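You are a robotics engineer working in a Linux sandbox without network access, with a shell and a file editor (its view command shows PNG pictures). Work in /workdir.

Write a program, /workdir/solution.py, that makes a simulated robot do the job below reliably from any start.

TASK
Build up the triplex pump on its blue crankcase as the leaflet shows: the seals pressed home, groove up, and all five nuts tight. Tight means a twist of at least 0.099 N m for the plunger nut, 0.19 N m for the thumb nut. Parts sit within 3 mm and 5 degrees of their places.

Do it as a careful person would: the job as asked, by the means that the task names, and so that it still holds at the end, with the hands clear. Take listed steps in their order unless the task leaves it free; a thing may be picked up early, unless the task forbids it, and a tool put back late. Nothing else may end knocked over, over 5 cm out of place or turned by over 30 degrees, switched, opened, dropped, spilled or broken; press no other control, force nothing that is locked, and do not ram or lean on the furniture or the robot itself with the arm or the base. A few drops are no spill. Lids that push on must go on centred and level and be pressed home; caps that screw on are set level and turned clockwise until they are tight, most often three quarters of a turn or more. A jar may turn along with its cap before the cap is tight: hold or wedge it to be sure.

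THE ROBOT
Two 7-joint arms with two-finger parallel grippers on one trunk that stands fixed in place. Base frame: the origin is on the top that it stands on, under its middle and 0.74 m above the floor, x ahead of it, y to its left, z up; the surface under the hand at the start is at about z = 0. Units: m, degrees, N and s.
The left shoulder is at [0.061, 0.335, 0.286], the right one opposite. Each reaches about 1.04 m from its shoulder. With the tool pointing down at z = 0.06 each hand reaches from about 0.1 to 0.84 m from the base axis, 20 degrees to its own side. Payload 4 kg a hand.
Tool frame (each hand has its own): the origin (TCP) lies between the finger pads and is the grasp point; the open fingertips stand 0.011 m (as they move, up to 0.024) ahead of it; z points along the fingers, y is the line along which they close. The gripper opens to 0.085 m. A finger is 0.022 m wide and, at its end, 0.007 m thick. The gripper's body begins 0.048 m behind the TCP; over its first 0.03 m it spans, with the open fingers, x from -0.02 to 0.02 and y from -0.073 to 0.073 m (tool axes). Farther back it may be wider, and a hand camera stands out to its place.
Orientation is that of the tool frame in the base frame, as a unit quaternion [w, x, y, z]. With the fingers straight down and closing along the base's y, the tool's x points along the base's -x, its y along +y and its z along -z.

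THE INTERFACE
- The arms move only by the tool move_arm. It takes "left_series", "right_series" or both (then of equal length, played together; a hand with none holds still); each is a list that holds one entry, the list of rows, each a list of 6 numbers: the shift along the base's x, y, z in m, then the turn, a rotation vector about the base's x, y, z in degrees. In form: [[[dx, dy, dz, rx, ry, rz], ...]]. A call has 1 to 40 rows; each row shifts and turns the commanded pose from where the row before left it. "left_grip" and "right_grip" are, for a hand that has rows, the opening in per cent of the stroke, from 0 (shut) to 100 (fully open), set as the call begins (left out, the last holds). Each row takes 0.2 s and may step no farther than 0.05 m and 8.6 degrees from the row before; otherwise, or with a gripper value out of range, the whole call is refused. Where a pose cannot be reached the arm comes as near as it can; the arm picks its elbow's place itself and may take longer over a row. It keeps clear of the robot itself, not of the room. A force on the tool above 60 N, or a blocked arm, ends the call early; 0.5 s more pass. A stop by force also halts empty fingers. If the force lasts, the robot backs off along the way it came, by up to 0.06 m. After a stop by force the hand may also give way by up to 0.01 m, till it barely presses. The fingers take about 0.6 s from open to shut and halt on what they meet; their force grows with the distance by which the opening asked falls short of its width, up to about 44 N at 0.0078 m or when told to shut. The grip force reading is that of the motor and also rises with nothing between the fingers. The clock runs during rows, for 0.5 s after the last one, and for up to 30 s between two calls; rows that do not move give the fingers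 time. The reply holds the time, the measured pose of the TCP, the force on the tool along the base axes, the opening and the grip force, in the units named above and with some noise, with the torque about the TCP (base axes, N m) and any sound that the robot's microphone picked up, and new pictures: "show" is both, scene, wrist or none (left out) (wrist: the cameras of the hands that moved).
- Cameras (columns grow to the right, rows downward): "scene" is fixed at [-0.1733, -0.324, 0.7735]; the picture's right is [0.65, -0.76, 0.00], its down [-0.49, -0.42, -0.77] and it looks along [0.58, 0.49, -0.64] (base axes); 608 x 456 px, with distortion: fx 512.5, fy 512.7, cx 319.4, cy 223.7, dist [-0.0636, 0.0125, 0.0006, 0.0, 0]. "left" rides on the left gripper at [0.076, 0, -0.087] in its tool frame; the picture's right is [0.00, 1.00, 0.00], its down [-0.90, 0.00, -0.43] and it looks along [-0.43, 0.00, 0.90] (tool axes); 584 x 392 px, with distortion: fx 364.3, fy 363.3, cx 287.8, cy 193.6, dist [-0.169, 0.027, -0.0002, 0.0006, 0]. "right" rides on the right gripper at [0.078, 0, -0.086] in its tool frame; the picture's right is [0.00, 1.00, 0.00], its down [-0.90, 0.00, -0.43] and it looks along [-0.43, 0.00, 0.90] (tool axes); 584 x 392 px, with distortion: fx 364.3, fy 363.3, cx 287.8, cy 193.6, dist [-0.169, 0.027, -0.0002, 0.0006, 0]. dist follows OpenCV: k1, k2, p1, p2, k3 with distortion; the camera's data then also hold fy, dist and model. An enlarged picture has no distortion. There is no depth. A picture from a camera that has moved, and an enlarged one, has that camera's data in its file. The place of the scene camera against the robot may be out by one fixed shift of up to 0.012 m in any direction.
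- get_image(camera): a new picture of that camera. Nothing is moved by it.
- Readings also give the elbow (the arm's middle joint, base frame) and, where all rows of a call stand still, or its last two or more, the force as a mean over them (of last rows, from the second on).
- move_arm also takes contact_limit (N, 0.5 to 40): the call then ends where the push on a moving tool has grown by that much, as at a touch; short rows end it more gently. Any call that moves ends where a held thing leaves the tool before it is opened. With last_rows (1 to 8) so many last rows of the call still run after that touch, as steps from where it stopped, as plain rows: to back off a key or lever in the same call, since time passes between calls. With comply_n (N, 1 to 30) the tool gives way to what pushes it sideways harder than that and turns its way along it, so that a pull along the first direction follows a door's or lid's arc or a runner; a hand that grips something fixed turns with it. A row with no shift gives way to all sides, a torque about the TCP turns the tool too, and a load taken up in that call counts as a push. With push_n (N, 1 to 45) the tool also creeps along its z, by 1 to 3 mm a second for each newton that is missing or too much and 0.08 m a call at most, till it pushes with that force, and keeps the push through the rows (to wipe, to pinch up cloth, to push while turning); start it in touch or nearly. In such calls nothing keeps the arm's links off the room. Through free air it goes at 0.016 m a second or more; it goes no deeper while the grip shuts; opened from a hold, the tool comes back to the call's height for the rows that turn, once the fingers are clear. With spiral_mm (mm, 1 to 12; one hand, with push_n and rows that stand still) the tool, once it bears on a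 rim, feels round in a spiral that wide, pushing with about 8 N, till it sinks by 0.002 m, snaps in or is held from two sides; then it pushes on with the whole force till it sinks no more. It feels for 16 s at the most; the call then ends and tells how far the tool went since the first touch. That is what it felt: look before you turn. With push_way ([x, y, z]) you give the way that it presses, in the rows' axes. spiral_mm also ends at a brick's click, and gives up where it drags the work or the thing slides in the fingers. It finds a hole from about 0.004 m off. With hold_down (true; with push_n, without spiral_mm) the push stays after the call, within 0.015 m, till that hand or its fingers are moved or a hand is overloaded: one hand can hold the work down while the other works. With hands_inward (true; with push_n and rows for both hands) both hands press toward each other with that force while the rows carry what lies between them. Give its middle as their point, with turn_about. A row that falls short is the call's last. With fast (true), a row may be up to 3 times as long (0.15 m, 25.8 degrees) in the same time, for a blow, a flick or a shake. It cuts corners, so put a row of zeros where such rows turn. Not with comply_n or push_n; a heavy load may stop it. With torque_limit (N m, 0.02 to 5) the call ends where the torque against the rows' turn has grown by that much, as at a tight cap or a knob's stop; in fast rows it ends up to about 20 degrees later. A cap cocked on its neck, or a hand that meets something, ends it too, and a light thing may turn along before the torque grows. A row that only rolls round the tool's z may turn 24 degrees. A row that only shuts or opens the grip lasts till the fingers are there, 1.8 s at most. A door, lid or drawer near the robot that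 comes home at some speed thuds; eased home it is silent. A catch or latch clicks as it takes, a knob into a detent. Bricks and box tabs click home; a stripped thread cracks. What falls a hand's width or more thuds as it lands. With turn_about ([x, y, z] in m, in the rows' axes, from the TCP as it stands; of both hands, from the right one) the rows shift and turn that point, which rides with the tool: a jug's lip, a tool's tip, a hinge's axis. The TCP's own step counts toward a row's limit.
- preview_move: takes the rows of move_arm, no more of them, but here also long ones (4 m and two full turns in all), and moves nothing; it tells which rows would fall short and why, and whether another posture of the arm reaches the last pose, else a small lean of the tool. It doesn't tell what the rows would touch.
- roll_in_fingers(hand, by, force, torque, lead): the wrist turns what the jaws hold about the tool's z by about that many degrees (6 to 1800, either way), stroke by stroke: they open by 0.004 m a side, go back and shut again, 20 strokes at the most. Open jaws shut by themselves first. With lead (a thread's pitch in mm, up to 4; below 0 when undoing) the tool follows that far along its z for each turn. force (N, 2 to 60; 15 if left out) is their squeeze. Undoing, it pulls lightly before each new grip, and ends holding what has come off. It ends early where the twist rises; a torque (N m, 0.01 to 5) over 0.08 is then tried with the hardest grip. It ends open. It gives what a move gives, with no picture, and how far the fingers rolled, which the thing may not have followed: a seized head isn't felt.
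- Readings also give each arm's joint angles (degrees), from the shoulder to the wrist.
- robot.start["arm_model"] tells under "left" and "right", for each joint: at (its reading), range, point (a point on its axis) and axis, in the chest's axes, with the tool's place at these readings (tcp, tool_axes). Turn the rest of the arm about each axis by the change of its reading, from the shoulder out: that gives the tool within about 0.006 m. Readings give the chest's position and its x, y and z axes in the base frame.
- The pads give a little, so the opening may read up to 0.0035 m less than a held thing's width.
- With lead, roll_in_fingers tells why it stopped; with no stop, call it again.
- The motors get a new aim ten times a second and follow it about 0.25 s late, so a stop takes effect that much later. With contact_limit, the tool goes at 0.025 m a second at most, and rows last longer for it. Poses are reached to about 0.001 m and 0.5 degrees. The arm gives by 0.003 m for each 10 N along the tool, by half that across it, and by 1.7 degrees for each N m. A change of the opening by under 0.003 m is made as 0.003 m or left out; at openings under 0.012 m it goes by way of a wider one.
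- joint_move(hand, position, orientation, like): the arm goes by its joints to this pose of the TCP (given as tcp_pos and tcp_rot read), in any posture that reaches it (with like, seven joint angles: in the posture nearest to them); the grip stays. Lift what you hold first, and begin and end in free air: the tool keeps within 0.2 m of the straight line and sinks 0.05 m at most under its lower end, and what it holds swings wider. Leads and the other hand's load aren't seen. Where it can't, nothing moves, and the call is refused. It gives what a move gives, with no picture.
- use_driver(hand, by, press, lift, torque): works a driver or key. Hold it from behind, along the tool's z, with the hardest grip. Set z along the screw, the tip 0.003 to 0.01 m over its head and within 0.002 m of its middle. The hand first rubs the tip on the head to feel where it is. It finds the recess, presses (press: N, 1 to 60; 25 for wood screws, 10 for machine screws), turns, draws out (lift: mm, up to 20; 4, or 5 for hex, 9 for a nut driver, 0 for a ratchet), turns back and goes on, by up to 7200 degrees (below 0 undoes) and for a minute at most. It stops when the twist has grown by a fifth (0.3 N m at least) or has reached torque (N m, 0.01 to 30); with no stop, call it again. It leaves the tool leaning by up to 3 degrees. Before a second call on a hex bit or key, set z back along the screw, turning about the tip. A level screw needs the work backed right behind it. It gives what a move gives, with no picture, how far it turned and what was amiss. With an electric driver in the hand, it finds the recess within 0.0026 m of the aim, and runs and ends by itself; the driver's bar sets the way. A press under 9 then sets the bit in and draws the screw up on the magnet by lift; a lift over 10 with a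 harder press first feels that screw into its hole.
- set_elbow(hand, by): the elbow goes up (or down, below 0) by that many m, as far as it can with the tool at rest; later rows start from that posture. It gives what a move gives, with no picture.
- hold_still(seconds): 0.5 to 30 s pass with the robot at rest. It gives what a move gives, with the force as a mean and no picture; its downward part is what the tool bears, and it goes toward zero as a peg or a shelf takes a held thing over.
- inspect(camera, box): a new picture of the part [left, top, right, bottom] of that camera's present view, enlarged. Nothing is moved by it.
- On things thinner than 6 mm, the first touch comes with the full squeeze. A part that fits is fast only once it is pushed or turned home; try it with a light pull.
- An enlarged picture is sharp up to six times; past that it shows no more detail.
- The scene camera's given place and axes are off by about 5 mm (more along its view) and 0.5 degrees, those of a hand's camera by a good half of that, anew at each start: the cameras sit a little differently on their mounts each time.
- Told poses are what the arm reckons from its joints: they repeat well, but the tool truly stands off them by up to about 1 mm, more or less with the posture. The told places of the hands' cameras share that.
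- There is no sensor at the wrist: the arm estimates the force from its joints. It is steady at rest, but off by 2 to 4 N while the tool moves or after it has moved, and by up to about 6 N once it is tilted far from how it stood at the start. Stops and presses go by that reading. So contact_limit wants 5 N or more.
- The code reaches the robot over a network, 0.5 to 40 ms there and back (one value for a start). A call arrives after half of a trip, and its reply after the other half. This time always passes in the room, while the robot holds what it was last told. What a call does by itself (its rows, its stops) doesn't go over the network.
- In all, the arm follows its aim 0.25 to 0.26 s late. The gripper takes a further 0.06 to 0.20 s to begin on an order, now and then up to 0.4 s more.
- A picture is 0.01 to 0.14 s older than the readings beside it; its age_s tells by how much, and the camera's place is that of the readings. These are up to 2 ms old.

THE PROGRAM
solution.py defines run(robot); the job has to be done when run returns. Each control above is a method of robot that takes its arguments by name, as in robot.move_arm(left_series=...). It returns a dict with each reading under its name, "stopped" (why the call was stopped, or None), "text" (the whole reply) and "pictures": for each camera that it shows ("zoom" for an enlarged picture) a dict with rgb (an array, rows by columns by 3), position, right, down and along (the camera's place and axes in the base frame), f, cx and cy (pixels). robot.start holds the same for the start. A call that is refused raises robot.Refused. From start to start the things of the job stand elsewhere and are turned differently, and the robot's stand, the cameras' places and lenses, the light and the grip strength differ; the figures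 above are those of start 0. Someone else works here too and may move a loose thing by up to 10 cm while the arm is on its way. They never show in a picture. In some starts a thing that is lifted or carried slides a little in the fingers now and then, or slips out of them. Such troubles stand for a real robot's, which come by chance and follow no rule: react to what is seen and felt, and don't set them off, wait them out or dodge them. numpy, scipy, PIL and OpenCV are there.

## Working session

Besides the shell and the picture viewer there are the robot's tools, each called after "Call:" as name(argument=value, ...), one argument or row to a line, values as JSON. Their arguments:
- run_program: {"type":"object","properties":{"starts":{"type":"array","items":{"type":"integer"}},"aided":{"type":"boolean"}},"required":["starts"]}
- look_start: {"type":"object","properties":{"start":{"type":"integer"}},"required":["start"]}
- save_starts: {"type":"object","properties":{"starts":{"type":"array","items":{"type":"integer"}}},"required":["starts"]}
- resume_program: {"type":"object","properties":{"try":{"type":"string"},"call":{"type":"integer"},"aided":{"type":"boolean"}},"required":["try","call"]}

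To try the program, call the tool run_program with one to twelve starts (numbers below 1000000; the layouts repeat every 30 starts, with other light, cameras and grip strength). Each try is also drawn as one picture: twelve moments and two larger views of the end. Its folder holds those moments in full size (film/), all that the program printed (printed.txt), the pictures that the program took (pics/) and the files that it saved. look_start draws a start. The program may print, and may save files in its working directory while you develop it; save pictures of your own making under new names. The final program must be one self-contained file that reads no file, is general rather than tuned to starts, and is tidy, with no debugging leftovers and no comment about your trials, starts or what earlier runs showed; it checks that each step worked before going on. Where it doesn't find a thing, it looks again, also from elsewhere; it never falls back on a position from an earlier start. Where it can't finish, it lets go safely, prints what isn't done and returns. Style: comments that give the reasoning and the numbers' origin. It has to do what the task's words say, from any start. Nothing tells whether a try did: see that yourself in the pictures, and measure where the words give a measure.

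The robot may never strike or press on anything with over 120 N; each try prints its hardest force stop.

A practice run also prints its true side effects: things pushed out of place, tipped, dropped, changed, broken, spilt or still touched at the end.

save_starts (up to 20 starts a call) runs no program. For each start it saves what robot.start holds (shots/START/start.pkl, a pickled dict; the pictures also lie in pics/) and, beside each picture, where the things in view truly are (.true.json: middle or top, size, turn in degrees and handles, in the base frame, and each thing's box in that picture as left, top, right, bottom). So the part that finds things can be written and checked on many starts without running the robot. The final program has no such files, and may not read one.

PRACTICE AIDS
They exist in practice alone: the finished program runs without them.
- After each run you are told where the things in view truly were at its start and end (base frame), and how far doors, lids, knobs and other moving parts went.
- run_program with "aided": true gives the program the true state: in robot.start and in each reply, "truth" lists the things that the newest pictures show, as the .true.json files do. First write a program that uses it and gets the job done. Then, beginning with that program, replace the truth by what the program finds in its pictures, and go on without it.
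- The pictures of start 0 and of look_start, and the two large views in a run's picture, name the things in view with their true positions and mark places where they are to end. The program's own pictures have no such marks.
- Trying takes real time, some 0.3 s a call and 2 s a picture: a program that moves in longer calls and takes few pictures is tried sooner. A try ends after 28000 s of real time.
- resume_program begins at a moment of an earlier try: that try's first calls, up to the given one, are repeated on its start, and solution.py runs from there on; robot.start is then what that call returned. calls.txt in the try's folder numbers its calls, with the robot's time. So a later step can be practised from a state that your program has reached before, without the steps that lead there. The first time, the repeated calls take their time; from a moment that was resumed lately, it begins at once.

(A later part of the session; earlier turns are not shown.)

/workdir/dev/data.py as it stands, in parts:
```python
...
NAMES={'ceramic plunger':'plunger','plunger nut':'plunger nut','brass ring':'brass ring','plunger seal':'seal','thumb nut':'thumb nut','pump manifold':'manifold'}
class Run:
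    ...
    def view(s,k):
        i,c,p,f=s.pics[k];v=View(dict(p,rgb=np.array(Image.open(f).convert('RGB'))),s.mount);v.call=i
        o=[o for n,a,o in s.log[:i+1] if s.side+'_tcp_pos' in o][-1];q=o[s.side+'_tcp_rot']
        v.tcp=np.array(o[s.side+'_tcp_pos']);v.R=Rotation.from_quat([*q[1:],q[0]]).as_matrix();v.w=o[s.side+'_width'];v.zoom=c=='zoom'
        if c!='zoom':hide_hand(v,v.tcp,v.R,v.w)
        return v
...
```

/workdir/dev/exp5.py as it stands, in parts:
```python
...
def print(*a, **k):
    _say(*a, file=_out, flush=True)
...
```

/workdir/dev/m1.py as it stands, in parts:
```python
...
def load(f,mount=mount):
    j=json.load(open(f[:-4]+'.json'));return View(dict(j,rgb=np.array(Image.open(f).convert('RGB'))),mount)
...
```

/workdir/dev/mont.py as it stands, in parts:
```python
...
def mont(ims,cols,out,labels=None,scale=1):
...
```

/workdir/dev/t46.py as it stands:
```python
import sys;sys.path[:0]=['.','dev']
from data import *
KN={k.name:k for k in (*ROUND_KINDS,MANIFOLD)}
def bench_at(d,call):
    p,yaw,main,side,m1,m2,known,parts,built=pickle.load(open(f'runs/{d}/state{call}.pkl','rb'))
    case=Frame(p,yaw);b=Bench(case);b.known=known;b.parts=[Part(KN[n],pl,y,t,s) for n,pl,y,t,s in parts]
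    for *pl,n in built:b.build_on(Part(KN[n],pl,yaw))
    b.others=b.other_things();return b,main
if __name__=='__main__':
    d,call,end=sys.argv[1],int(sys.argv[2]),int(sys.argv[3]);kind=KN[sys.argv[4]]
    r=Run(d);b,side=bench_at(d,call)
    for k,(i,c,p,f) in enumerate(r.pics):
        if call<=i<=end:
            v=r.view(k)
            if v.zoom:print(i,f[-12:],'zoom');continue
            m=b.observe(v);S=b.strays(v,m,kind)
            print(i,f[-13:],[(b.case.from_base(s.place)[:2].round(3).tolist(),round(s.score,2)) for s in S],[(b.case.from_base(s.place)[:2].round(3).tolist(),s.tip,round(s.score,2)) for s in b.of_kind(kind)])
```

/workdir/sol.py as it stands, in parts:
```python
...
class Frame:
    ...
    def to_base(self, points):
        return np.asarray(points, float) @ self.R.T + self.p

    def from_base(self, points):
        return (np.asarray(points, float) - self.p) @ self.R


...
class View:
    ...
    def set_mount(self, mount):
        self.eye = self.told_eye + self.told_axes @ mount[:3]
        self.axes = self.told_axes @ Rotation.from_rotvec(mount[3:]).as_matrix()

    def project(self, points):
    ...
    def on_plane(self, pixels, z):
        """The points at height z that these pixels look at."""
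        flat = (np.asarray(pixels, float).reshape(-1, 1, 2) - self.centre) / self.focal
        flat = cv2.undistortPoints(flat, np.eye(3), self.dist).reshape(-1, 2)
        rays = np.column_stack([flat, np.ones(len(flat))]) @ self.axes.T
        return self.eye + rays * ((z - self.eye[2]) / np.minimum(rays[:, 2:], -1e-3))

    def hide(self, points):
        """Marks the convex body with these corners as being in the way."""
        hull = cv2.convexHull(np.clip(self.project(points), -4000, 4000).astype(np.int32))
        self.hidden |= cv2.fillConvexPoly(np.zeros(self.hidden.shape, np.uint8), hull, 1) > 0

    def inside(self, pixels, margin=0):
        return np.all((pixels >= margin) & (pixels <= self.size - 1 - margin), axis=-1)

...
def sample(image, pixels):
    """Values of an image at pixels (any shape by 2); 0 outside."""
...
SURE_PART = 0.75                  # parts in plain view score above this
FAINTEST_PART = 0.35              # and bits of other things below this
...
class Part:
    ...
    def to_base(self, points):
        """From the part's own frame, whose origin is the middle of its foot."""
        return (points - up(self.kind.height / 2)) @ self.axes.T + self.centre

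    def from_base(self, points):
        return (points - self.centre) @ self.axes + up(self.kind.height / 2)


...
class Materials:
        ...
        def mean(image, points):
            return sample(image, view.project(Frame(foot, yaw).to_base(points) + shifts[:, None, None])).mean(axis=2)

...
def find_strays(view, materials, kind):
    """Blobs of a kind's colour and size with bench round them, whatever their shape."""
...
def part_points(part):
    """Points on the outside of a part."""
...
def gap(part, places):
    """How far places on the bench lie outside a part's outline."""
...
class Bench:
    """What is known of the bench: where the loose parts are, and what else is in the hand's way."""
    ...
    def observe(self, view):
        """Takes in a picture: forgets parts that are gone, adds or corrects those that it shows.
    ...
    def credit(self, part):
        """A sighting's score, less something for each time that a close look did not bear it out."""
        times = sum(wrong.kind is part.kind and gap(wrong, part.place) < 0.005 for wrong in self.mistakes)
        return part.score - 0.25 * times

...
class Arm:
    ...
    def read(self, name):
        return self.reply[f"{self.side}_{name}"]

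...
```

```bash
cd /workdir && cat runs/042_start196/printed.txt | head; ls runs/042_start196; wc -l runs/042_start196/calls.txt; cat dev/st154.py dev/exp8.py; cat dev/e.py; cat build.sh
```

```text
Setback: there is no way to the crankcase.
The pump is built.
calls.txt
film
film.png
pics
printed.txt
solution.py
429 runs/042_start196/calls.txt

def setup(robot):
    job = Job(robot)
    job.main, job.spare = job.spare, job.main
    job.arm = job.main
    job.set_case(Frame([0.41630823923379884, -0.261053010233728, -9.05731862401818e-06], 134.87361851661407))
    job.arm.mount = np.array([-0.0005067609734412166, -0.0020734589322006784, 0.006825849460586191, 0.004527858582577813, 0.0003583842694753995, 0.00023920786508825604])
    job.bench.known = np.unpackbits(np.frombuffer(bytes.fromhex("0000000000000000000000000000000000000000000000c00000000000000000007c0000000000000000003f8000000000000000001ff00ffff000000000000ffe1ffffc000000000007fffefffe000000000003fffc3fff000000000001fffe00ff800000000000ffff0001c000000000007fffffc00000000000003fffffffe000000000003ffffffff000000000001ffffffff800000000000ffff3ff7f000000000007fff0001ff80000000003fff8000fffc000000007fffe0007fffe0000000ffffffc03fffff000000ffffffe01ffffffc0001fffffff00fdfffffc003fffffff807efffffe007fffffffc03f7fffff00ffffffffe01fbfffff81fffffffff00fdfffffc3fffffffff807e7ffffe3ffffffffbc03f3fffff1ffffffffc001fbfffff8ffffffffe000fffffffc7ffffffff7807ffffffe3fffffffffc03fffffff1fffffffffe01fffffff8fffffffffffffffffffc7ffffffff87ffffffffe3ffffffffc3fffffffff1ffffffffe1fffffffff8fffffffff07ffffffffc7ffffffff03ffffffffe3ffffffff81fffffffff1ffffffffe0fffffffff8fffffffff07ffffffffc7ffffffff03ffffffffe3ffffffffc1fffffffff1ffffffffe1fffffffff8fffffffff0fffffffffc7ffffffff03ffffffffe3ffffffff81fffffffff1ffffffffe1fffffffff8fffffffff0fffffffffc7ffffffffffffffc00003ffffffffffffffe00001fffffffffffffff00000fffffffffffffff800007ffffffffffffffc00003ffffffffffffffe00001fffffffffffffff00000fffffffffffffff800007ffffffffffffffc00003ffffffffffffffe00001fffffffffffffff00000fffffffffffffff800007ffffffffffffffc00003ffffffffffffffe00001fffffffffffffff00000fffffffffffffff800007ffffffffffffffc00003ffffffffffffffe00001fffffffffffffff00000fffffffffffffff800007ffffffffffffffc00003ffffffffffffffe00001fffffffffffffff00000fffffffffffffff800007ffffffffffffffc00003ffffffffffffffe00001fffffffffffffff00000fffffffffffffff800007ffffffffffffffc00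003ffffffffffffffe00001fffffffffffffff00000fffffffffffffff800007ffffffffffffffc00003ffffffffffffffe00001ffffffffffdffff00000fffffffffffffff800037ffffffffffffffc0001fffffffffffffffe0000ffffffffffffffff00007fffffffffffffff80003fffffffffffffffc0001fffffffffffffffe00003fffffffffffffff00000fffffffffffffffff0007fffeffffffffffff8003fffefffffffffffff001fffffffffffffffff800ffffffffffffffffff007fffffffffffffffffe03ffffffffffffffffff91ffffffffffffffffffd8fffffffffffffffffffc7ffffffffffffffffffe3fffffffffffffffffff1fffffffffffffffffff8fffffffffffffffffffc7ffffffffffffffffffe1fffffffffffffffffff0fffffffffffffffffff83ffffffffffffffffffc1ffffffffffffffffffe07fffffffffffdffffff01fffffffffffdffffff80ffffffffffffffffffc03fffffffffffffffffe01ffffffffffffffffff007fffffffffffffffff807fffffffdfffffffffc03fffffffe7ffffffffe003fffffff3fffffffff001fffffffbfffffffff8007ffffffbfffffffffc003ffffff9fffffffffe000ffffff8ffffffffff0007fffef81fffffffff8001ffff001fffffffffc000ffff001fffffffffe0003fff001ffffffffff0001fff001ffffffffff80007fe000ffffe1ffffc0003fe0007fffc01fffe0001ff0003fffc3e3fff00007f0003fff83fc3ff80003f8001fff03ff03fc0000fc000fff03ffc07e00007f0007fe01ffe00f00001f8003fe01fff00080000fe001fe00fff800000003fcc0fc007ffc00000001ffe07c001ffe0000"), np.uint8))[:11340].reshape((140, 81)) > 0
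    job.bench.others = job.bench.other_things()
    job.along, job.across = (job.easier_yaw(job.case.yaw + turn) for turn in (0, 90))
    for seat in SEATS[:12]: job.bench.build_on(job.part_at(seat))
    job.bench.kinds = {s.kind for s in SEATS[12:]}
    return job

def _run(robot):
    job = setup(robot)
    job.fit(SEATS[12], 1); job.finish(); _say('done')
from edit import edit
edit('50_space.py',
 (('        def on_bare_ground(stray):','        for part in self.parts:\n            if part.score > SURE_PART'),
'''        def likely(stray):
            under = gap(stray, self.cells) < self.CELL / 2
            if self.known[under].sum() > 0.7 * under.sum():
                return self.credit(stray) > FAINTEST_PART
            return stray.toppled and self.credit(stray) > SURE_PART

'''),
 (('        found = [stray for stray in find_strays(view, materials, kind)','    @staticmethod\n    def shown_gone'),
'''        return sorted(filter(likely, find_strays(view, materials, kind)), key=lambda stray: -self.credit(stray))

'''))
#!/bin/bash
cd /workdir; cat src/[0-9]*.py > sol.py; cat sol.py $1 > solution.py; python3 -c "import ast;ast.parse(open('solution.py').read())"
```

```bash
cd /workdir && cat dev/edit.py; sed -n 28,429p runs/042_start196/calls.txt | awk '{printf "%s:%s ", $1, substr($4,1,5)}' | fold -w 230; ls runs/042_start196/pics | grep png | tr '\n' ' ' | sed 's/.png//g' | fold -w 230
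```

```text
def edit(p,*pairs):
    p='/workdir/src/'+p; s=open(p).read()
    for a,b in pairs:
        if isinstance(a,tuple):
            i=s.index(a[0]); j=s.index(a[1],i) if a[1] else len(s); s=s[:i]+b+s[j:]
        else:
            assert a in s,(p,a); s=s.replace(a,b)
    open(p,'w').write(s)
28:joint 29:move_ 30:get_i 31:move_ 32:get_i 33:move_ 34:get_i 35:inspe 36:move_ 37:move_ 38:move_ 39:move_ 40:get_i 41:inspe 42:move_ 43:move_ 44:move_ 45:move_ 46:get_i 47:inspe 48:move_ 49:get_i 50:inspe 51:move_ 52:move_ 53:mo
ve_ 54:move_ 55:move_ 56:move_ 57:move_ 58:move_ 59:move_ 60:get_i 61:inspe 62:move_ 63:move_ 64:move_ 65:move_ 66:get_i 67:inspe 68:move_ 69:move_ 70:move_ 71:move_ 72:get_i 73:inspe 74:move_ 75:joint 76:move_ 77:move_ 78:joint 7
9:joint 80:move_ 81:get_i 82:move_ 83:get_i 84:move_ 85:get_i 86:inspe 87:move_ 88:move_ 89:move_ 90:move_ 91:move_ 92:move_ 93:move_ 94:move_ 95:move_ 96:joint 97:move_ 98:move_ 99:joint 100:move_ 101:move_ 102:get_i 103:inspe 10
4:move_ 105:move_ 106:move_ 107:move_ 108:get_i 109:inspe 110:move_ 111:move_ 112:move_ 113:move_ 114:get_i 115:inspe 116:move_ 117:get_i 118:inspe 119:move_ 120:move_ 121:move_ 122:move_ 123:get_i 124:inspe 125:move_ 126:move_ 12
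7:move_ 128:roll_ 129:move_ 130:roll_ 131:move_ 132:roll_ 133:move_ 134:roll_ 135:move_ 136:roll_ 137:move_ 138:move_ 139:get_i 140:inspe 141:move_ 142:get_i 143:inspe 144:move_ 145:move_ 146:move_ 147:move_ 148:get_i 149:inspe 15
0:move_ 151:move_ 152:move_ 153:roll_ 154:move_ 155:roll_ 156:move_ 157:roll_ 158:move_ 159:roll_ 160:move_ 161:roll_ 162:move_ 163:move_ 164:joint 165:move_ 166:get_i 167:inspe 168:move_ 169:get_i 170:inspe 171:move_ 172:move_ 17
3:move_ 174:move_ 175:get_i 176:inspe 177:move_ 178:move_ 179:move_ 180:roll_ 181:move_ 182:roll_ 183:move_ 184:roll_ 185:move_ 186:roll_ 187:move_ 188:roll_ 189:move_ 190:move_ 191:get_i 192:inspe 193:move_ 194:get_i 195:inspe 19
6:move_ 197:move_ 198:move_ 199:move_ 200:get_i 201:inspe 202:move_ 203:move_ 204:move_ 205:move_ 206:get_i 207:inspe 208:move_ 209:get_i 210:inspe 211:move_ 212:move_ 213:move_ 214:move_ 215:move_ 216:move_ 217:move_ 218:move_ 21
9:move_ 220:get_i 221:inspe 222:move_ 223:move_ 224:move_ 225:move_ 226:get_i 227:inspe 228:move_ 229:move_ 230:move_ 231:move_ 232:joint 233:move_ 234:get_i 235:inspe 236:move_ 237:joint 238:move_ 239:move_ 240:joint 241:joint 24
2:move_ 243:get_i 244:inspe 245:move_ 246:move_ 247:move_ 248:move_ 249:move_ 250:move_ 251:move_ 252:move_ 253:move_ 254:joint 255:move_ 256:move_ 257:joint 258:joint 259:move_ 260:get_i 261:inspe 262:move_ 263:move_ 264:move_ 26
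5:move_ 266:get_i 267:inspe 268:move_ 269:move_ 270:move_ 271:move_ 272:get_i 273:inspe 274:move_ 275:get_i 276:inspe 277:move_ 278:move_ 279:move_ 280:move_ 281:get_i 282:inspe 283:move_ 284:move_ 285:move_ 286:move_ 287:move_ 28
8:get_i 289:inspe 290:move_ 291:get_i 292:inspe 293:move_ 294:move_ 295:move_ 296:move_ 297:get_i 298:inspe 299:move_ 300:move_ 301:move_ 302:move_ 303:move_ 304:get_i 305:inspe 306:move_ 307:get_i 308:inspe 309:move_ 310:move_ 31
1:move_ 312:move_ 313:get_i 314:inspe 315:move_ 316:move_ 317:move_ 318:move_ 319:move_ 320:get_i 321:inspe 322:move_ 323:get_i 324:inspe 325:move_ 326:move_ 327:move_ 328:move_ 329:move_ 330:joint 331:move_ 332:move_ 333:move_ 33
4:move_ 335:move_ 336:move_ 337:get_i 338:move_ 339:get_i 340:inspe 341:move_ 342:move_ 343:move_ 344:move_ 345:get_i 346:inspe 347:move_ 348:move_ 349:move_ 350:move_ 351:joint 352:move_ 353:get_i 354:inspe 355:move_ 356:get_i 35
7:inspe 358:move_ 359:move_ 360:move_ 361:move_ 362:move_ 363:move_ 364:move_ 365:move_ 366:move_ 367:get_i 368:inspe 369:move_ 370:move_ 371:move_ 372:move_ 373:get_i 374:inspe 375:move_ 376:move_ 377:move_ 378:roll_ 379:move_ 38
0:roll_ 381:move_ 382:roll_ 383:move_ 384:roll_ 385:move_ 386:roll_ 387:move_ 388:move_ 389:get_i 390:inspe 391:move_ 392:get_i 393:inspe 394:move_ 395:move_ 396:move_ 397:move_ 398:move_ 399:move_ 400:move_ 401:move_ 402:move_ 40
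3:get_i 404:inspe 405:move_ 406:move_ 407:move_ 408:move_ 409:get_i 410:inspe 411:move_ 412:move_ 413:move_ 414:roll_ 415:move_ 416:roll_ 417:move_ 418:roll_ 419:move_ 420:roll_ 421:move_ 422:roll_ 423:move_ 424:move_ 425:joint 42
6:move_ 427:get_i 428:inspe 429:move_ 000_left 000_right 000_scene 008_right 011_right 013_right 016_right 018_right 021_right 023_right 026_right 028_right 032_right 038_right 040_right 043_right 044_zoom 051_right 052_zoom 059_right 060_zoom 062_right 063_zoom 076_r
ight 077_zoom 083_right 084_zoom 090_right 091_zoom 101_left 103_left 106_left 107_zoom 127_right 128_zoom 133_right 134_zoom 140_right 141_zoom 143_right 144_zoom 150_right 151_zoom 170_right 171_zoom 173_right 174_zoom 179_right
 180_zoom 202_right 203_zoom 205_right 206_zoom 211_right 212_zoom 230_right 231_zoom 233_right 234_zoom 239_right 240_zoom 246_right 247_zoom 249_right 250_zoom 260_right 261_zoom 266_right 267_zoom 275_right 276_zoom 284_left 28
5_zoom 302_right 303_zoom 308_right 309_zoom 314_right 315_zoom 317_right 318_zoom 323_right 324_zoom 331_right 332_zoom 334_right 335_zoom 340_right 341_zoom 347_right 348_zoom 350_right 351_zoom 356_right 357_zoom 364_right 365_
zoom 367_right 368_zoom 381_right 383_right 384_zoom 389_right 390_zoom 398_right 399_zoom 401_right 402_zoom 412_right 413_zoom 418_right 419_zoom 436_right 437_zoom 439_right 440_zoom 450_right 451_zoom 456_right 457_zoom 476_ri
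ght 477_zoom 
```

```bash
cd /workdir && cat > dev/t50.py <<'E'
import sys;sys.path[:0]=['.','dev']
from t46 import *
r=Run('043_start3');ims=[];lab=[]
for k,(i,c,p,f) in enumerate(r.pics):
    if 258<i<500 and c=='zoom':
        for kk in (k-1,k):
            ims.append(Image.open(r.pics[kk][3]).convert('RGB'));lab.append(f'{r.pics[kk][0]} {r.pics[kk][1]}')
print(len(ims));mont(ims[:32],6,'view/a.png',lab[:32],.5)
E
python3 dev/t50.py
```

```text
82
```

View /workdir/view/a.png

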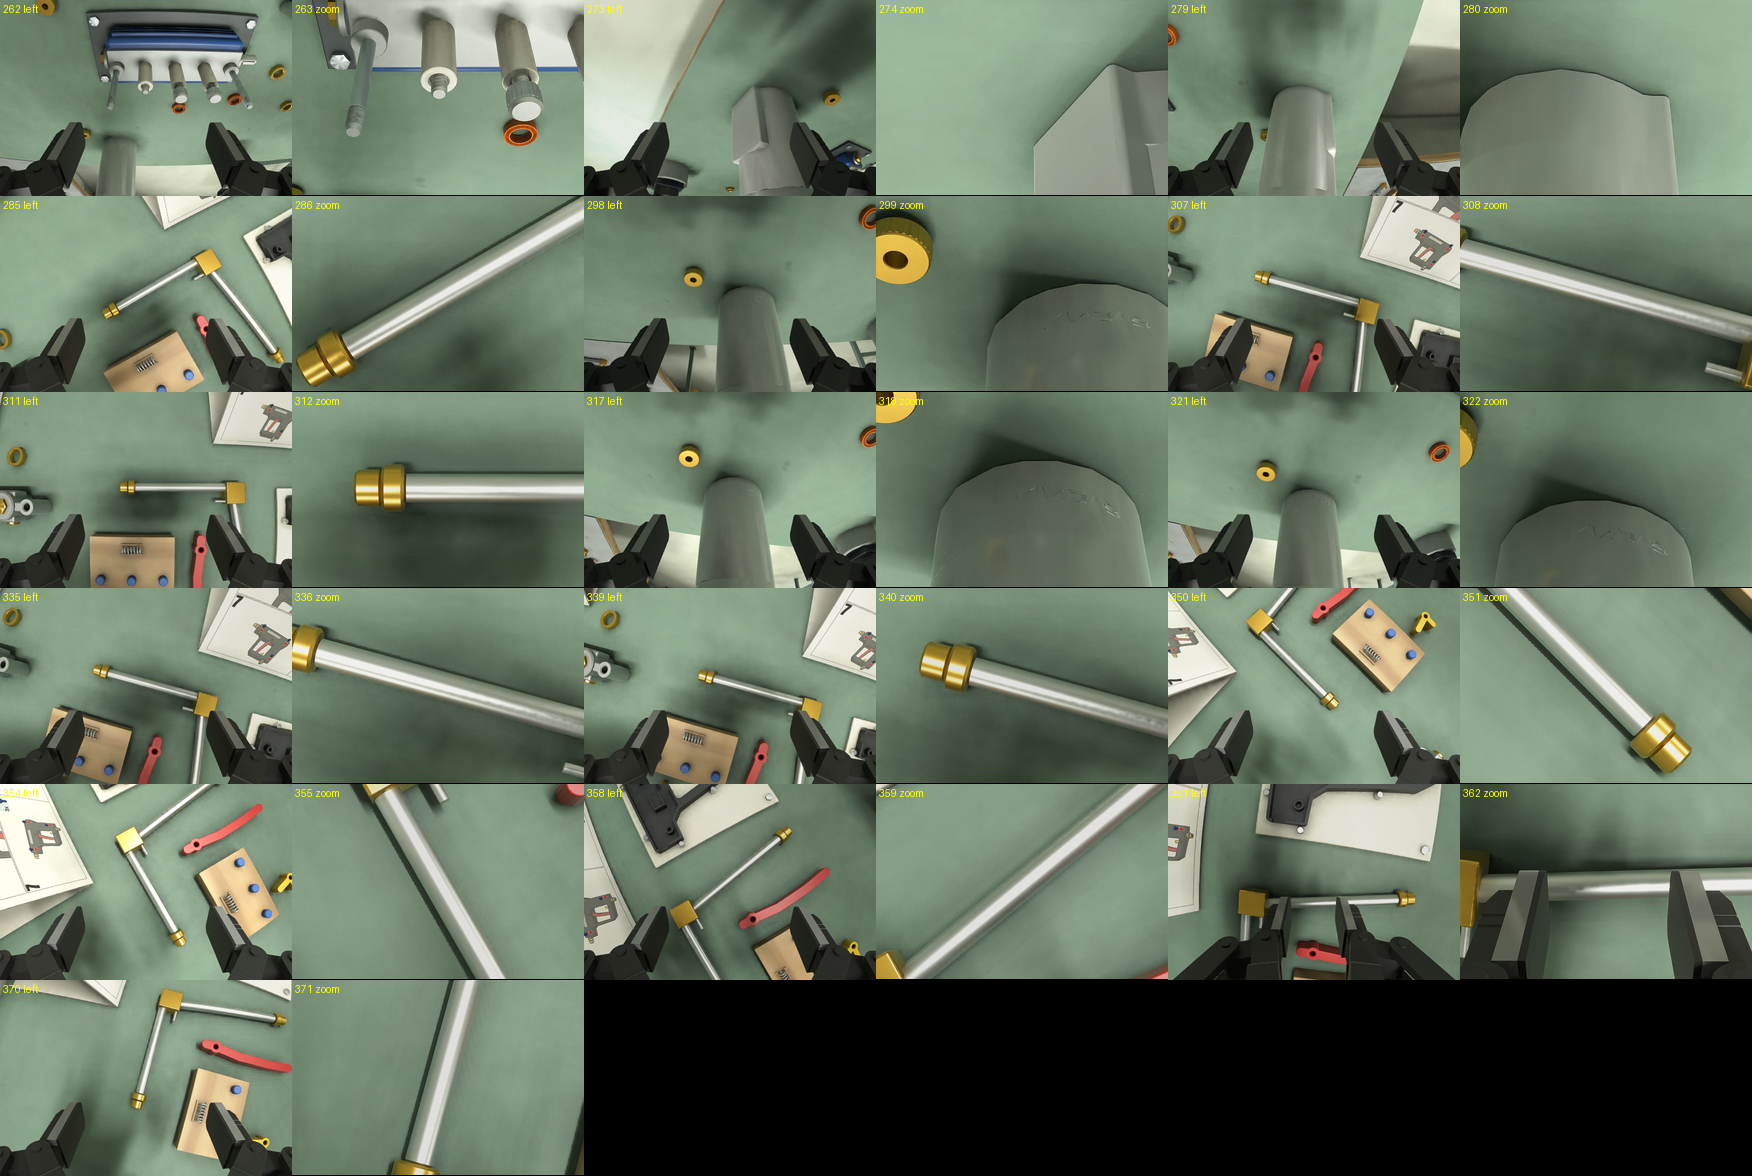

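```bash
cd /workdir && cat > dev/t51.py <<'E'
import sys;sys.path[:0]=['.','dev']
from t46 import *
for d,call,a,e,kn,p in [('043_start3',258,258,340,'plunger nut',(.062,-.165,.008)),('043_start1',158,175,327,'plunger',(-.035,-.149,.009)),('043_start5',102,102,150,'plunger',(.061,-.163,.019))]:
    r=Run(d);b,side=bench_at(d,call);P=b.case.to_base(p);kind=KN[kn];print(d)
    for k,(i,c,pp,f) in enumerate(r.pics):
        if a<=i<=e and c!='zoom':
            r.side=c;v=r.view(k)
            if c!=side:v.set_mount(pickle.load(open(f'runs/{d}/state{call}.pkl','rb'))[5])
            m=b.observe(v);px=v.project(P)
            if not v.inside(px,10):continue
            S=[s for s in find_strays(v,m,kind) if np.linalg.norm((s.place-P)[:2])<.025]
            print('  ',i,c,px.round(),'hidden' if v.hidden[int(px[1]),int(px[0])] else '',round(np.linalg.norm(v.eye-P),2),[(round(s.score,2),round(b.known[gap(s,b.cells)<.005].mean(),2)) for s in S])
E
python3 dev/t51.py
```

```text
043_start3
   265 left [350.  98.]  0.45 [(0.22, np.float64(1.0))]
   267 left [253. 123.]  0.41 [(0.31, np.float64(1.0))]
   269 left [505.  18.]  0.57 []
   272 left [570. 333.] hidden 0.69 []
   273 left [570. 333.] hidden 0.69 []
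   282 left [39. 74.]  0.57 [(0.18, np.float64(0.8))]
   288 left [495. 193.]  0.48 [(0.18, np.float64(1.0))]
   302 left [ 33. 131.]  0.54 [(0.18, np.float64(0.8))]
   314 left [501.  19.]  0.57 []
   326 left [356. 154.]  0.43 [(0.19, np.float64(1.0))]
043_start1
   175 right [201. 157.]  0.43 [(0.14, np.float64(1.0))]
   177 right [327. 163.]  0.42 [(0.13, np.float64(1.0))]
   179 right [80. 99.]  0.48 [(0.18, np.float64(0.8))]
   185 right [525. 350.] hidden 0.5 []
   196 right [324. 235.]  0.42 [(0.07, np.float64(1.0))]
   212 right [509. 237.]  0.5 []
   220 right [246. 219.]  0.45 [(0.12, np.float64(1.0))]
   240 right [51. 80.]  0.48 [(0.29, np.float64(1.0))]
   263 right [526. 352.] hidden 0.5 []
   267 right [320. 154.]  0.42 [(0.16, np.float64(1.0))]
   275 right [101. 325.] hidden 0.48 []
   281 right [129. 327.] hidden 0.47 []
   300 right [342. 187.]  0.42 [(0.17, np.float64(1.0))]
   304 right [564. 222.]  0.54 []
   321 right [524. 350.] hidden 0.5 []
043_start5
   109 left [324.  84.]  0.43 []
   111 left [248. 127.]  0.4 []
   113 left [508.  15.]  0.56 []
   115 left [32. 74.]  0.56 []
   121 left [498. 197.]  0.47 []
   143 left [506.  15.]  0.56 []
```

```bash
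cd /workdir && cat > dev/t52.py <<'E'
import sys;sys.path[:0]=['.','dev']
from t46 import *
from multiprocessing import Pool
import sol,copy
def new_strays(self,view,materials,kind):
    pixels=np.stack(np.meshgrid(*map(np.arange,view.size)),axis=-1)
    ground=self.case.from_base(view.on_plane(pixels,0.0)).reshape(*pixels.shape[:2],3)
    idx=np.stack([(0.45-ground[...,1])/self.CELL,(ground[...,0]+.7)/self.CELL],axis=-1)
    view.hidden|=sample(self.known.astype(np.float32),idx)<THR
    for part in self.parts:
        if part.score > SURE_PART: view.hide(part_points(part))
    m=copy.copy(materials);m.foreign=materials.foreign*(~view.hidden+W*view.hidden).astype(np.float32)
    def likely(stray):
        under = gap(stray, self.cells) < self.CELL / 2
        return self.known[under].sum() > 0.7 * under.sum() and self.credit(stray) > FAINTEST_PART
    return sorted(filter(likely, find_strays(view, m, kind)), key=lambda stray: -self.credit(stray))
def job(d):
    global THR,W
    r=Run(d);txt=open(f'runs/{d}/debug.txt').read();out=[]
    seats=[(m[1],int(m[2])) for m in re.finditer(r'^SEAT ([a-z ]+) \S+ call (\d+)',txt,re.M)]
    for (kn,call),(_,end) in zip(seats,seats[1:]+[('',10**6)]):
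        if kn=='manifold':continue
        b,side=bench_at(d,call);st=pickle.load(open(f'runs/{d}/state{call}.pkl','rb'));kind=KN[kn];n=0
        for k,(i,c,pp,f) in enumerate(r.pics):
            if not(call<i<=end and c!='zoom'):continue
            r.side=c;v=r.view(k)
            if c!=side:v.set_mount(st[5])
            if v.tcp[2]<.29:
                if v.w>.06:b.observe(v)
                continue
            n+=1
            if n>10:break
            m=b.observe(v);mid=v.on_plane(v.centre,0)[0]
            T=[np.array(t['centre']) for t in r.log[i][2].get('truth',[]) if NAMES.get(t['name'])==kn and t['centre'][2]<.025]
            T=[t for t in T if np.linalg.norm((t-mid)[:2])<.2 and not any(gap(p,t*[1,1,0])<.004 and p.score>SURE_PART for p in b.parts) and v.inside(v.project(t),15) and not v.hidden[tuple(v.project(t).astype(int)[::-1])]]
            res=[]
            for var in (None,(.5,0),(.5,.3),(.25,.3),(.75,.3)):
                vv=copy.copy(v);vv.hidden=v.hidden.copy()
                if var:THR,W=var
                S=(new_strays if var else Bench.strays)(b,vv,m,kind);S=[s for s in S if gap(s,mid)<.2]
                hit=[any(np.linalg.norm((s.place-t)[:2])<.012 for s in S[:3]) for t in T]
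                res.append((sum(hit),len(S[:3])-sum(hit)))
            out.append((d,i,kn,[b.case.from_base(t).round(3).tolist() for t in T],res))
    return out
if __name__=='__main__':
    with Pool(4) as p:R=sum(p.map(job,[d[5:] for d in sorted(glob.glob('runs/043_*'))]),[])
    print(len(R),'views',sum(len(r[3]) for r in R),'true');print(np.sum([r[4] for r in R],axis=0))
    for r in R:
        if any(h!=len(r[3]) for h,_ in r[4]):print(r[0][4:],r[1:4],[h for h,_ in r[4]])
E
nproc; time python3 dev/t52.py
```

```text
2
253 views 61 true
[[ 30  77]
 [ 37 254]
 [ 36 210]
 [ 34 182]
 [ 38 239]]
start0 (303, 'brass ring', [[-0.059, -0.116, 0.005]]) [0, 0, 0, 0, 0]
start1 (46, 'plunger', [[0.007, -0.136, 0.009], [0.066, 0.077, 0.02]]) [2, 1, 1, 1, 1]
start1 (175, 'plunger', [[-0.035, -0.149, 0.009]]) [0, 1, 1, 1, 1]
start1 (177, 'plunger', [[-0.035, -0.149, 0.009]]) [0, 1, 1, 1, 1]
start1 (394, 'brass ring', [[-0.345, 0.125, 0.005]]) [0, 0, 0, 0, 0]
start12 (499, 'seal', [[-0.109, 0.169, 0.005]]) [0, 0, 0, 0, 0]
start16 (383, 'seal', [[-0.022, -0.154, 0.01]]) [0, 0, 0, 0, 0]
start16 (410, 'seal', [[-0.022, -0.154, 0.01]]) [0, 0, 0, 0, 0]
start16 (429, 'seal', [[-0.034, -0.113, 0.005]]) [0, 0, 0, 0, 0]
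start2 (336, 'seal', [[0.045, -0.085, 0.005]]) [0, 0, 0, 0, 0]
start2 (395, 'seal', [[-0.106, 0.218, 0.005]]) [0, 0, 0, 0, 0]
start20 (272, 'brass ring', [[-0.119, 0.184, 0.005]]) [0, 0, 0, 0, 0]
start20 (355, 'seal', [[-0.075, 0.16, 0.005]]) [0, 0, 0, 0, 0]
start20 (382, 'seal', [[-0.075, 0.16, 0.005]]) [0, 0, 0, 0, 0]
start3 (165, 'plunger nut', [[0.062, -0.165, 0.008]]) [0, 1, 1, 0, 1]
start3 (239, 'plunger nut', [[0.062, -0.165, 0.008]]) [0, 1, 0, 0, 1]
start3 (265, 'plunger nut', [[0.062, -0.165, 0.008]]) [0, 1, 1, 0, 1]
start3 (267, 'plunger nut', [[0.062, -0.165, 0.008]]) [0, 0, 0, 0, 1]
start3 (548, 'brass ring', [[0.017, -0.158, 0.005]]) [0, 0, 0, 0, 0]
start3 (673, 'seal', [[-0.028, -0.114, 0.005]]) [0, 0, 0, 0, 0]
start4 (341, 'brass ring', [[-0.14, 0.044, 0.005]]) [0, 0, 0, 0, 0]
start4 (368, 'brass ring', [[-0.14, 0.044, 0.005]]) [0, 0, 0, 0, 0]
start4 (447, 'seal', [[0.015, -0.083, 0.005]]) [0, 0, 0, 0, 0]
start4 (460, 'seal', [[0.017, -0.101, 0.005]]) [0, 0, 0, 0, 0]
start5 (46, 'plunger', [[0.061, -0.163, 0.019]]) [0, 1, 1, 1, 1]
start5 (109, 'plunger', [[0.061, -0.163, 0.019]]) [0, 1, 1, 1, 1]
start5 (111, 'plunger', [[0.061, -0.163, 0.019]]) [0, 1, 1, 1, 1]
start6 (403, 'seal', [[-0.074, 0.137, 0.005]]) [0, 0, 0, 0, 0]
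start7 (309, 'brass ring', [[-0.091, 0.162, 0.005]]) [0, 0, 0, 0, 0]
start7 (334, 'brass ring', [[-0.238, 0.09, 0.005], [-0.091, 0.162, 0.005]]) [0, 0, 0, 0, 0]
start7 (345, 'brass ring', [[-0.096, 0.14, 0.005]]) [0, 0, 0, 0, 0]
real	2m15.032s
user	4m22.789s
sys	0m2.394s
```

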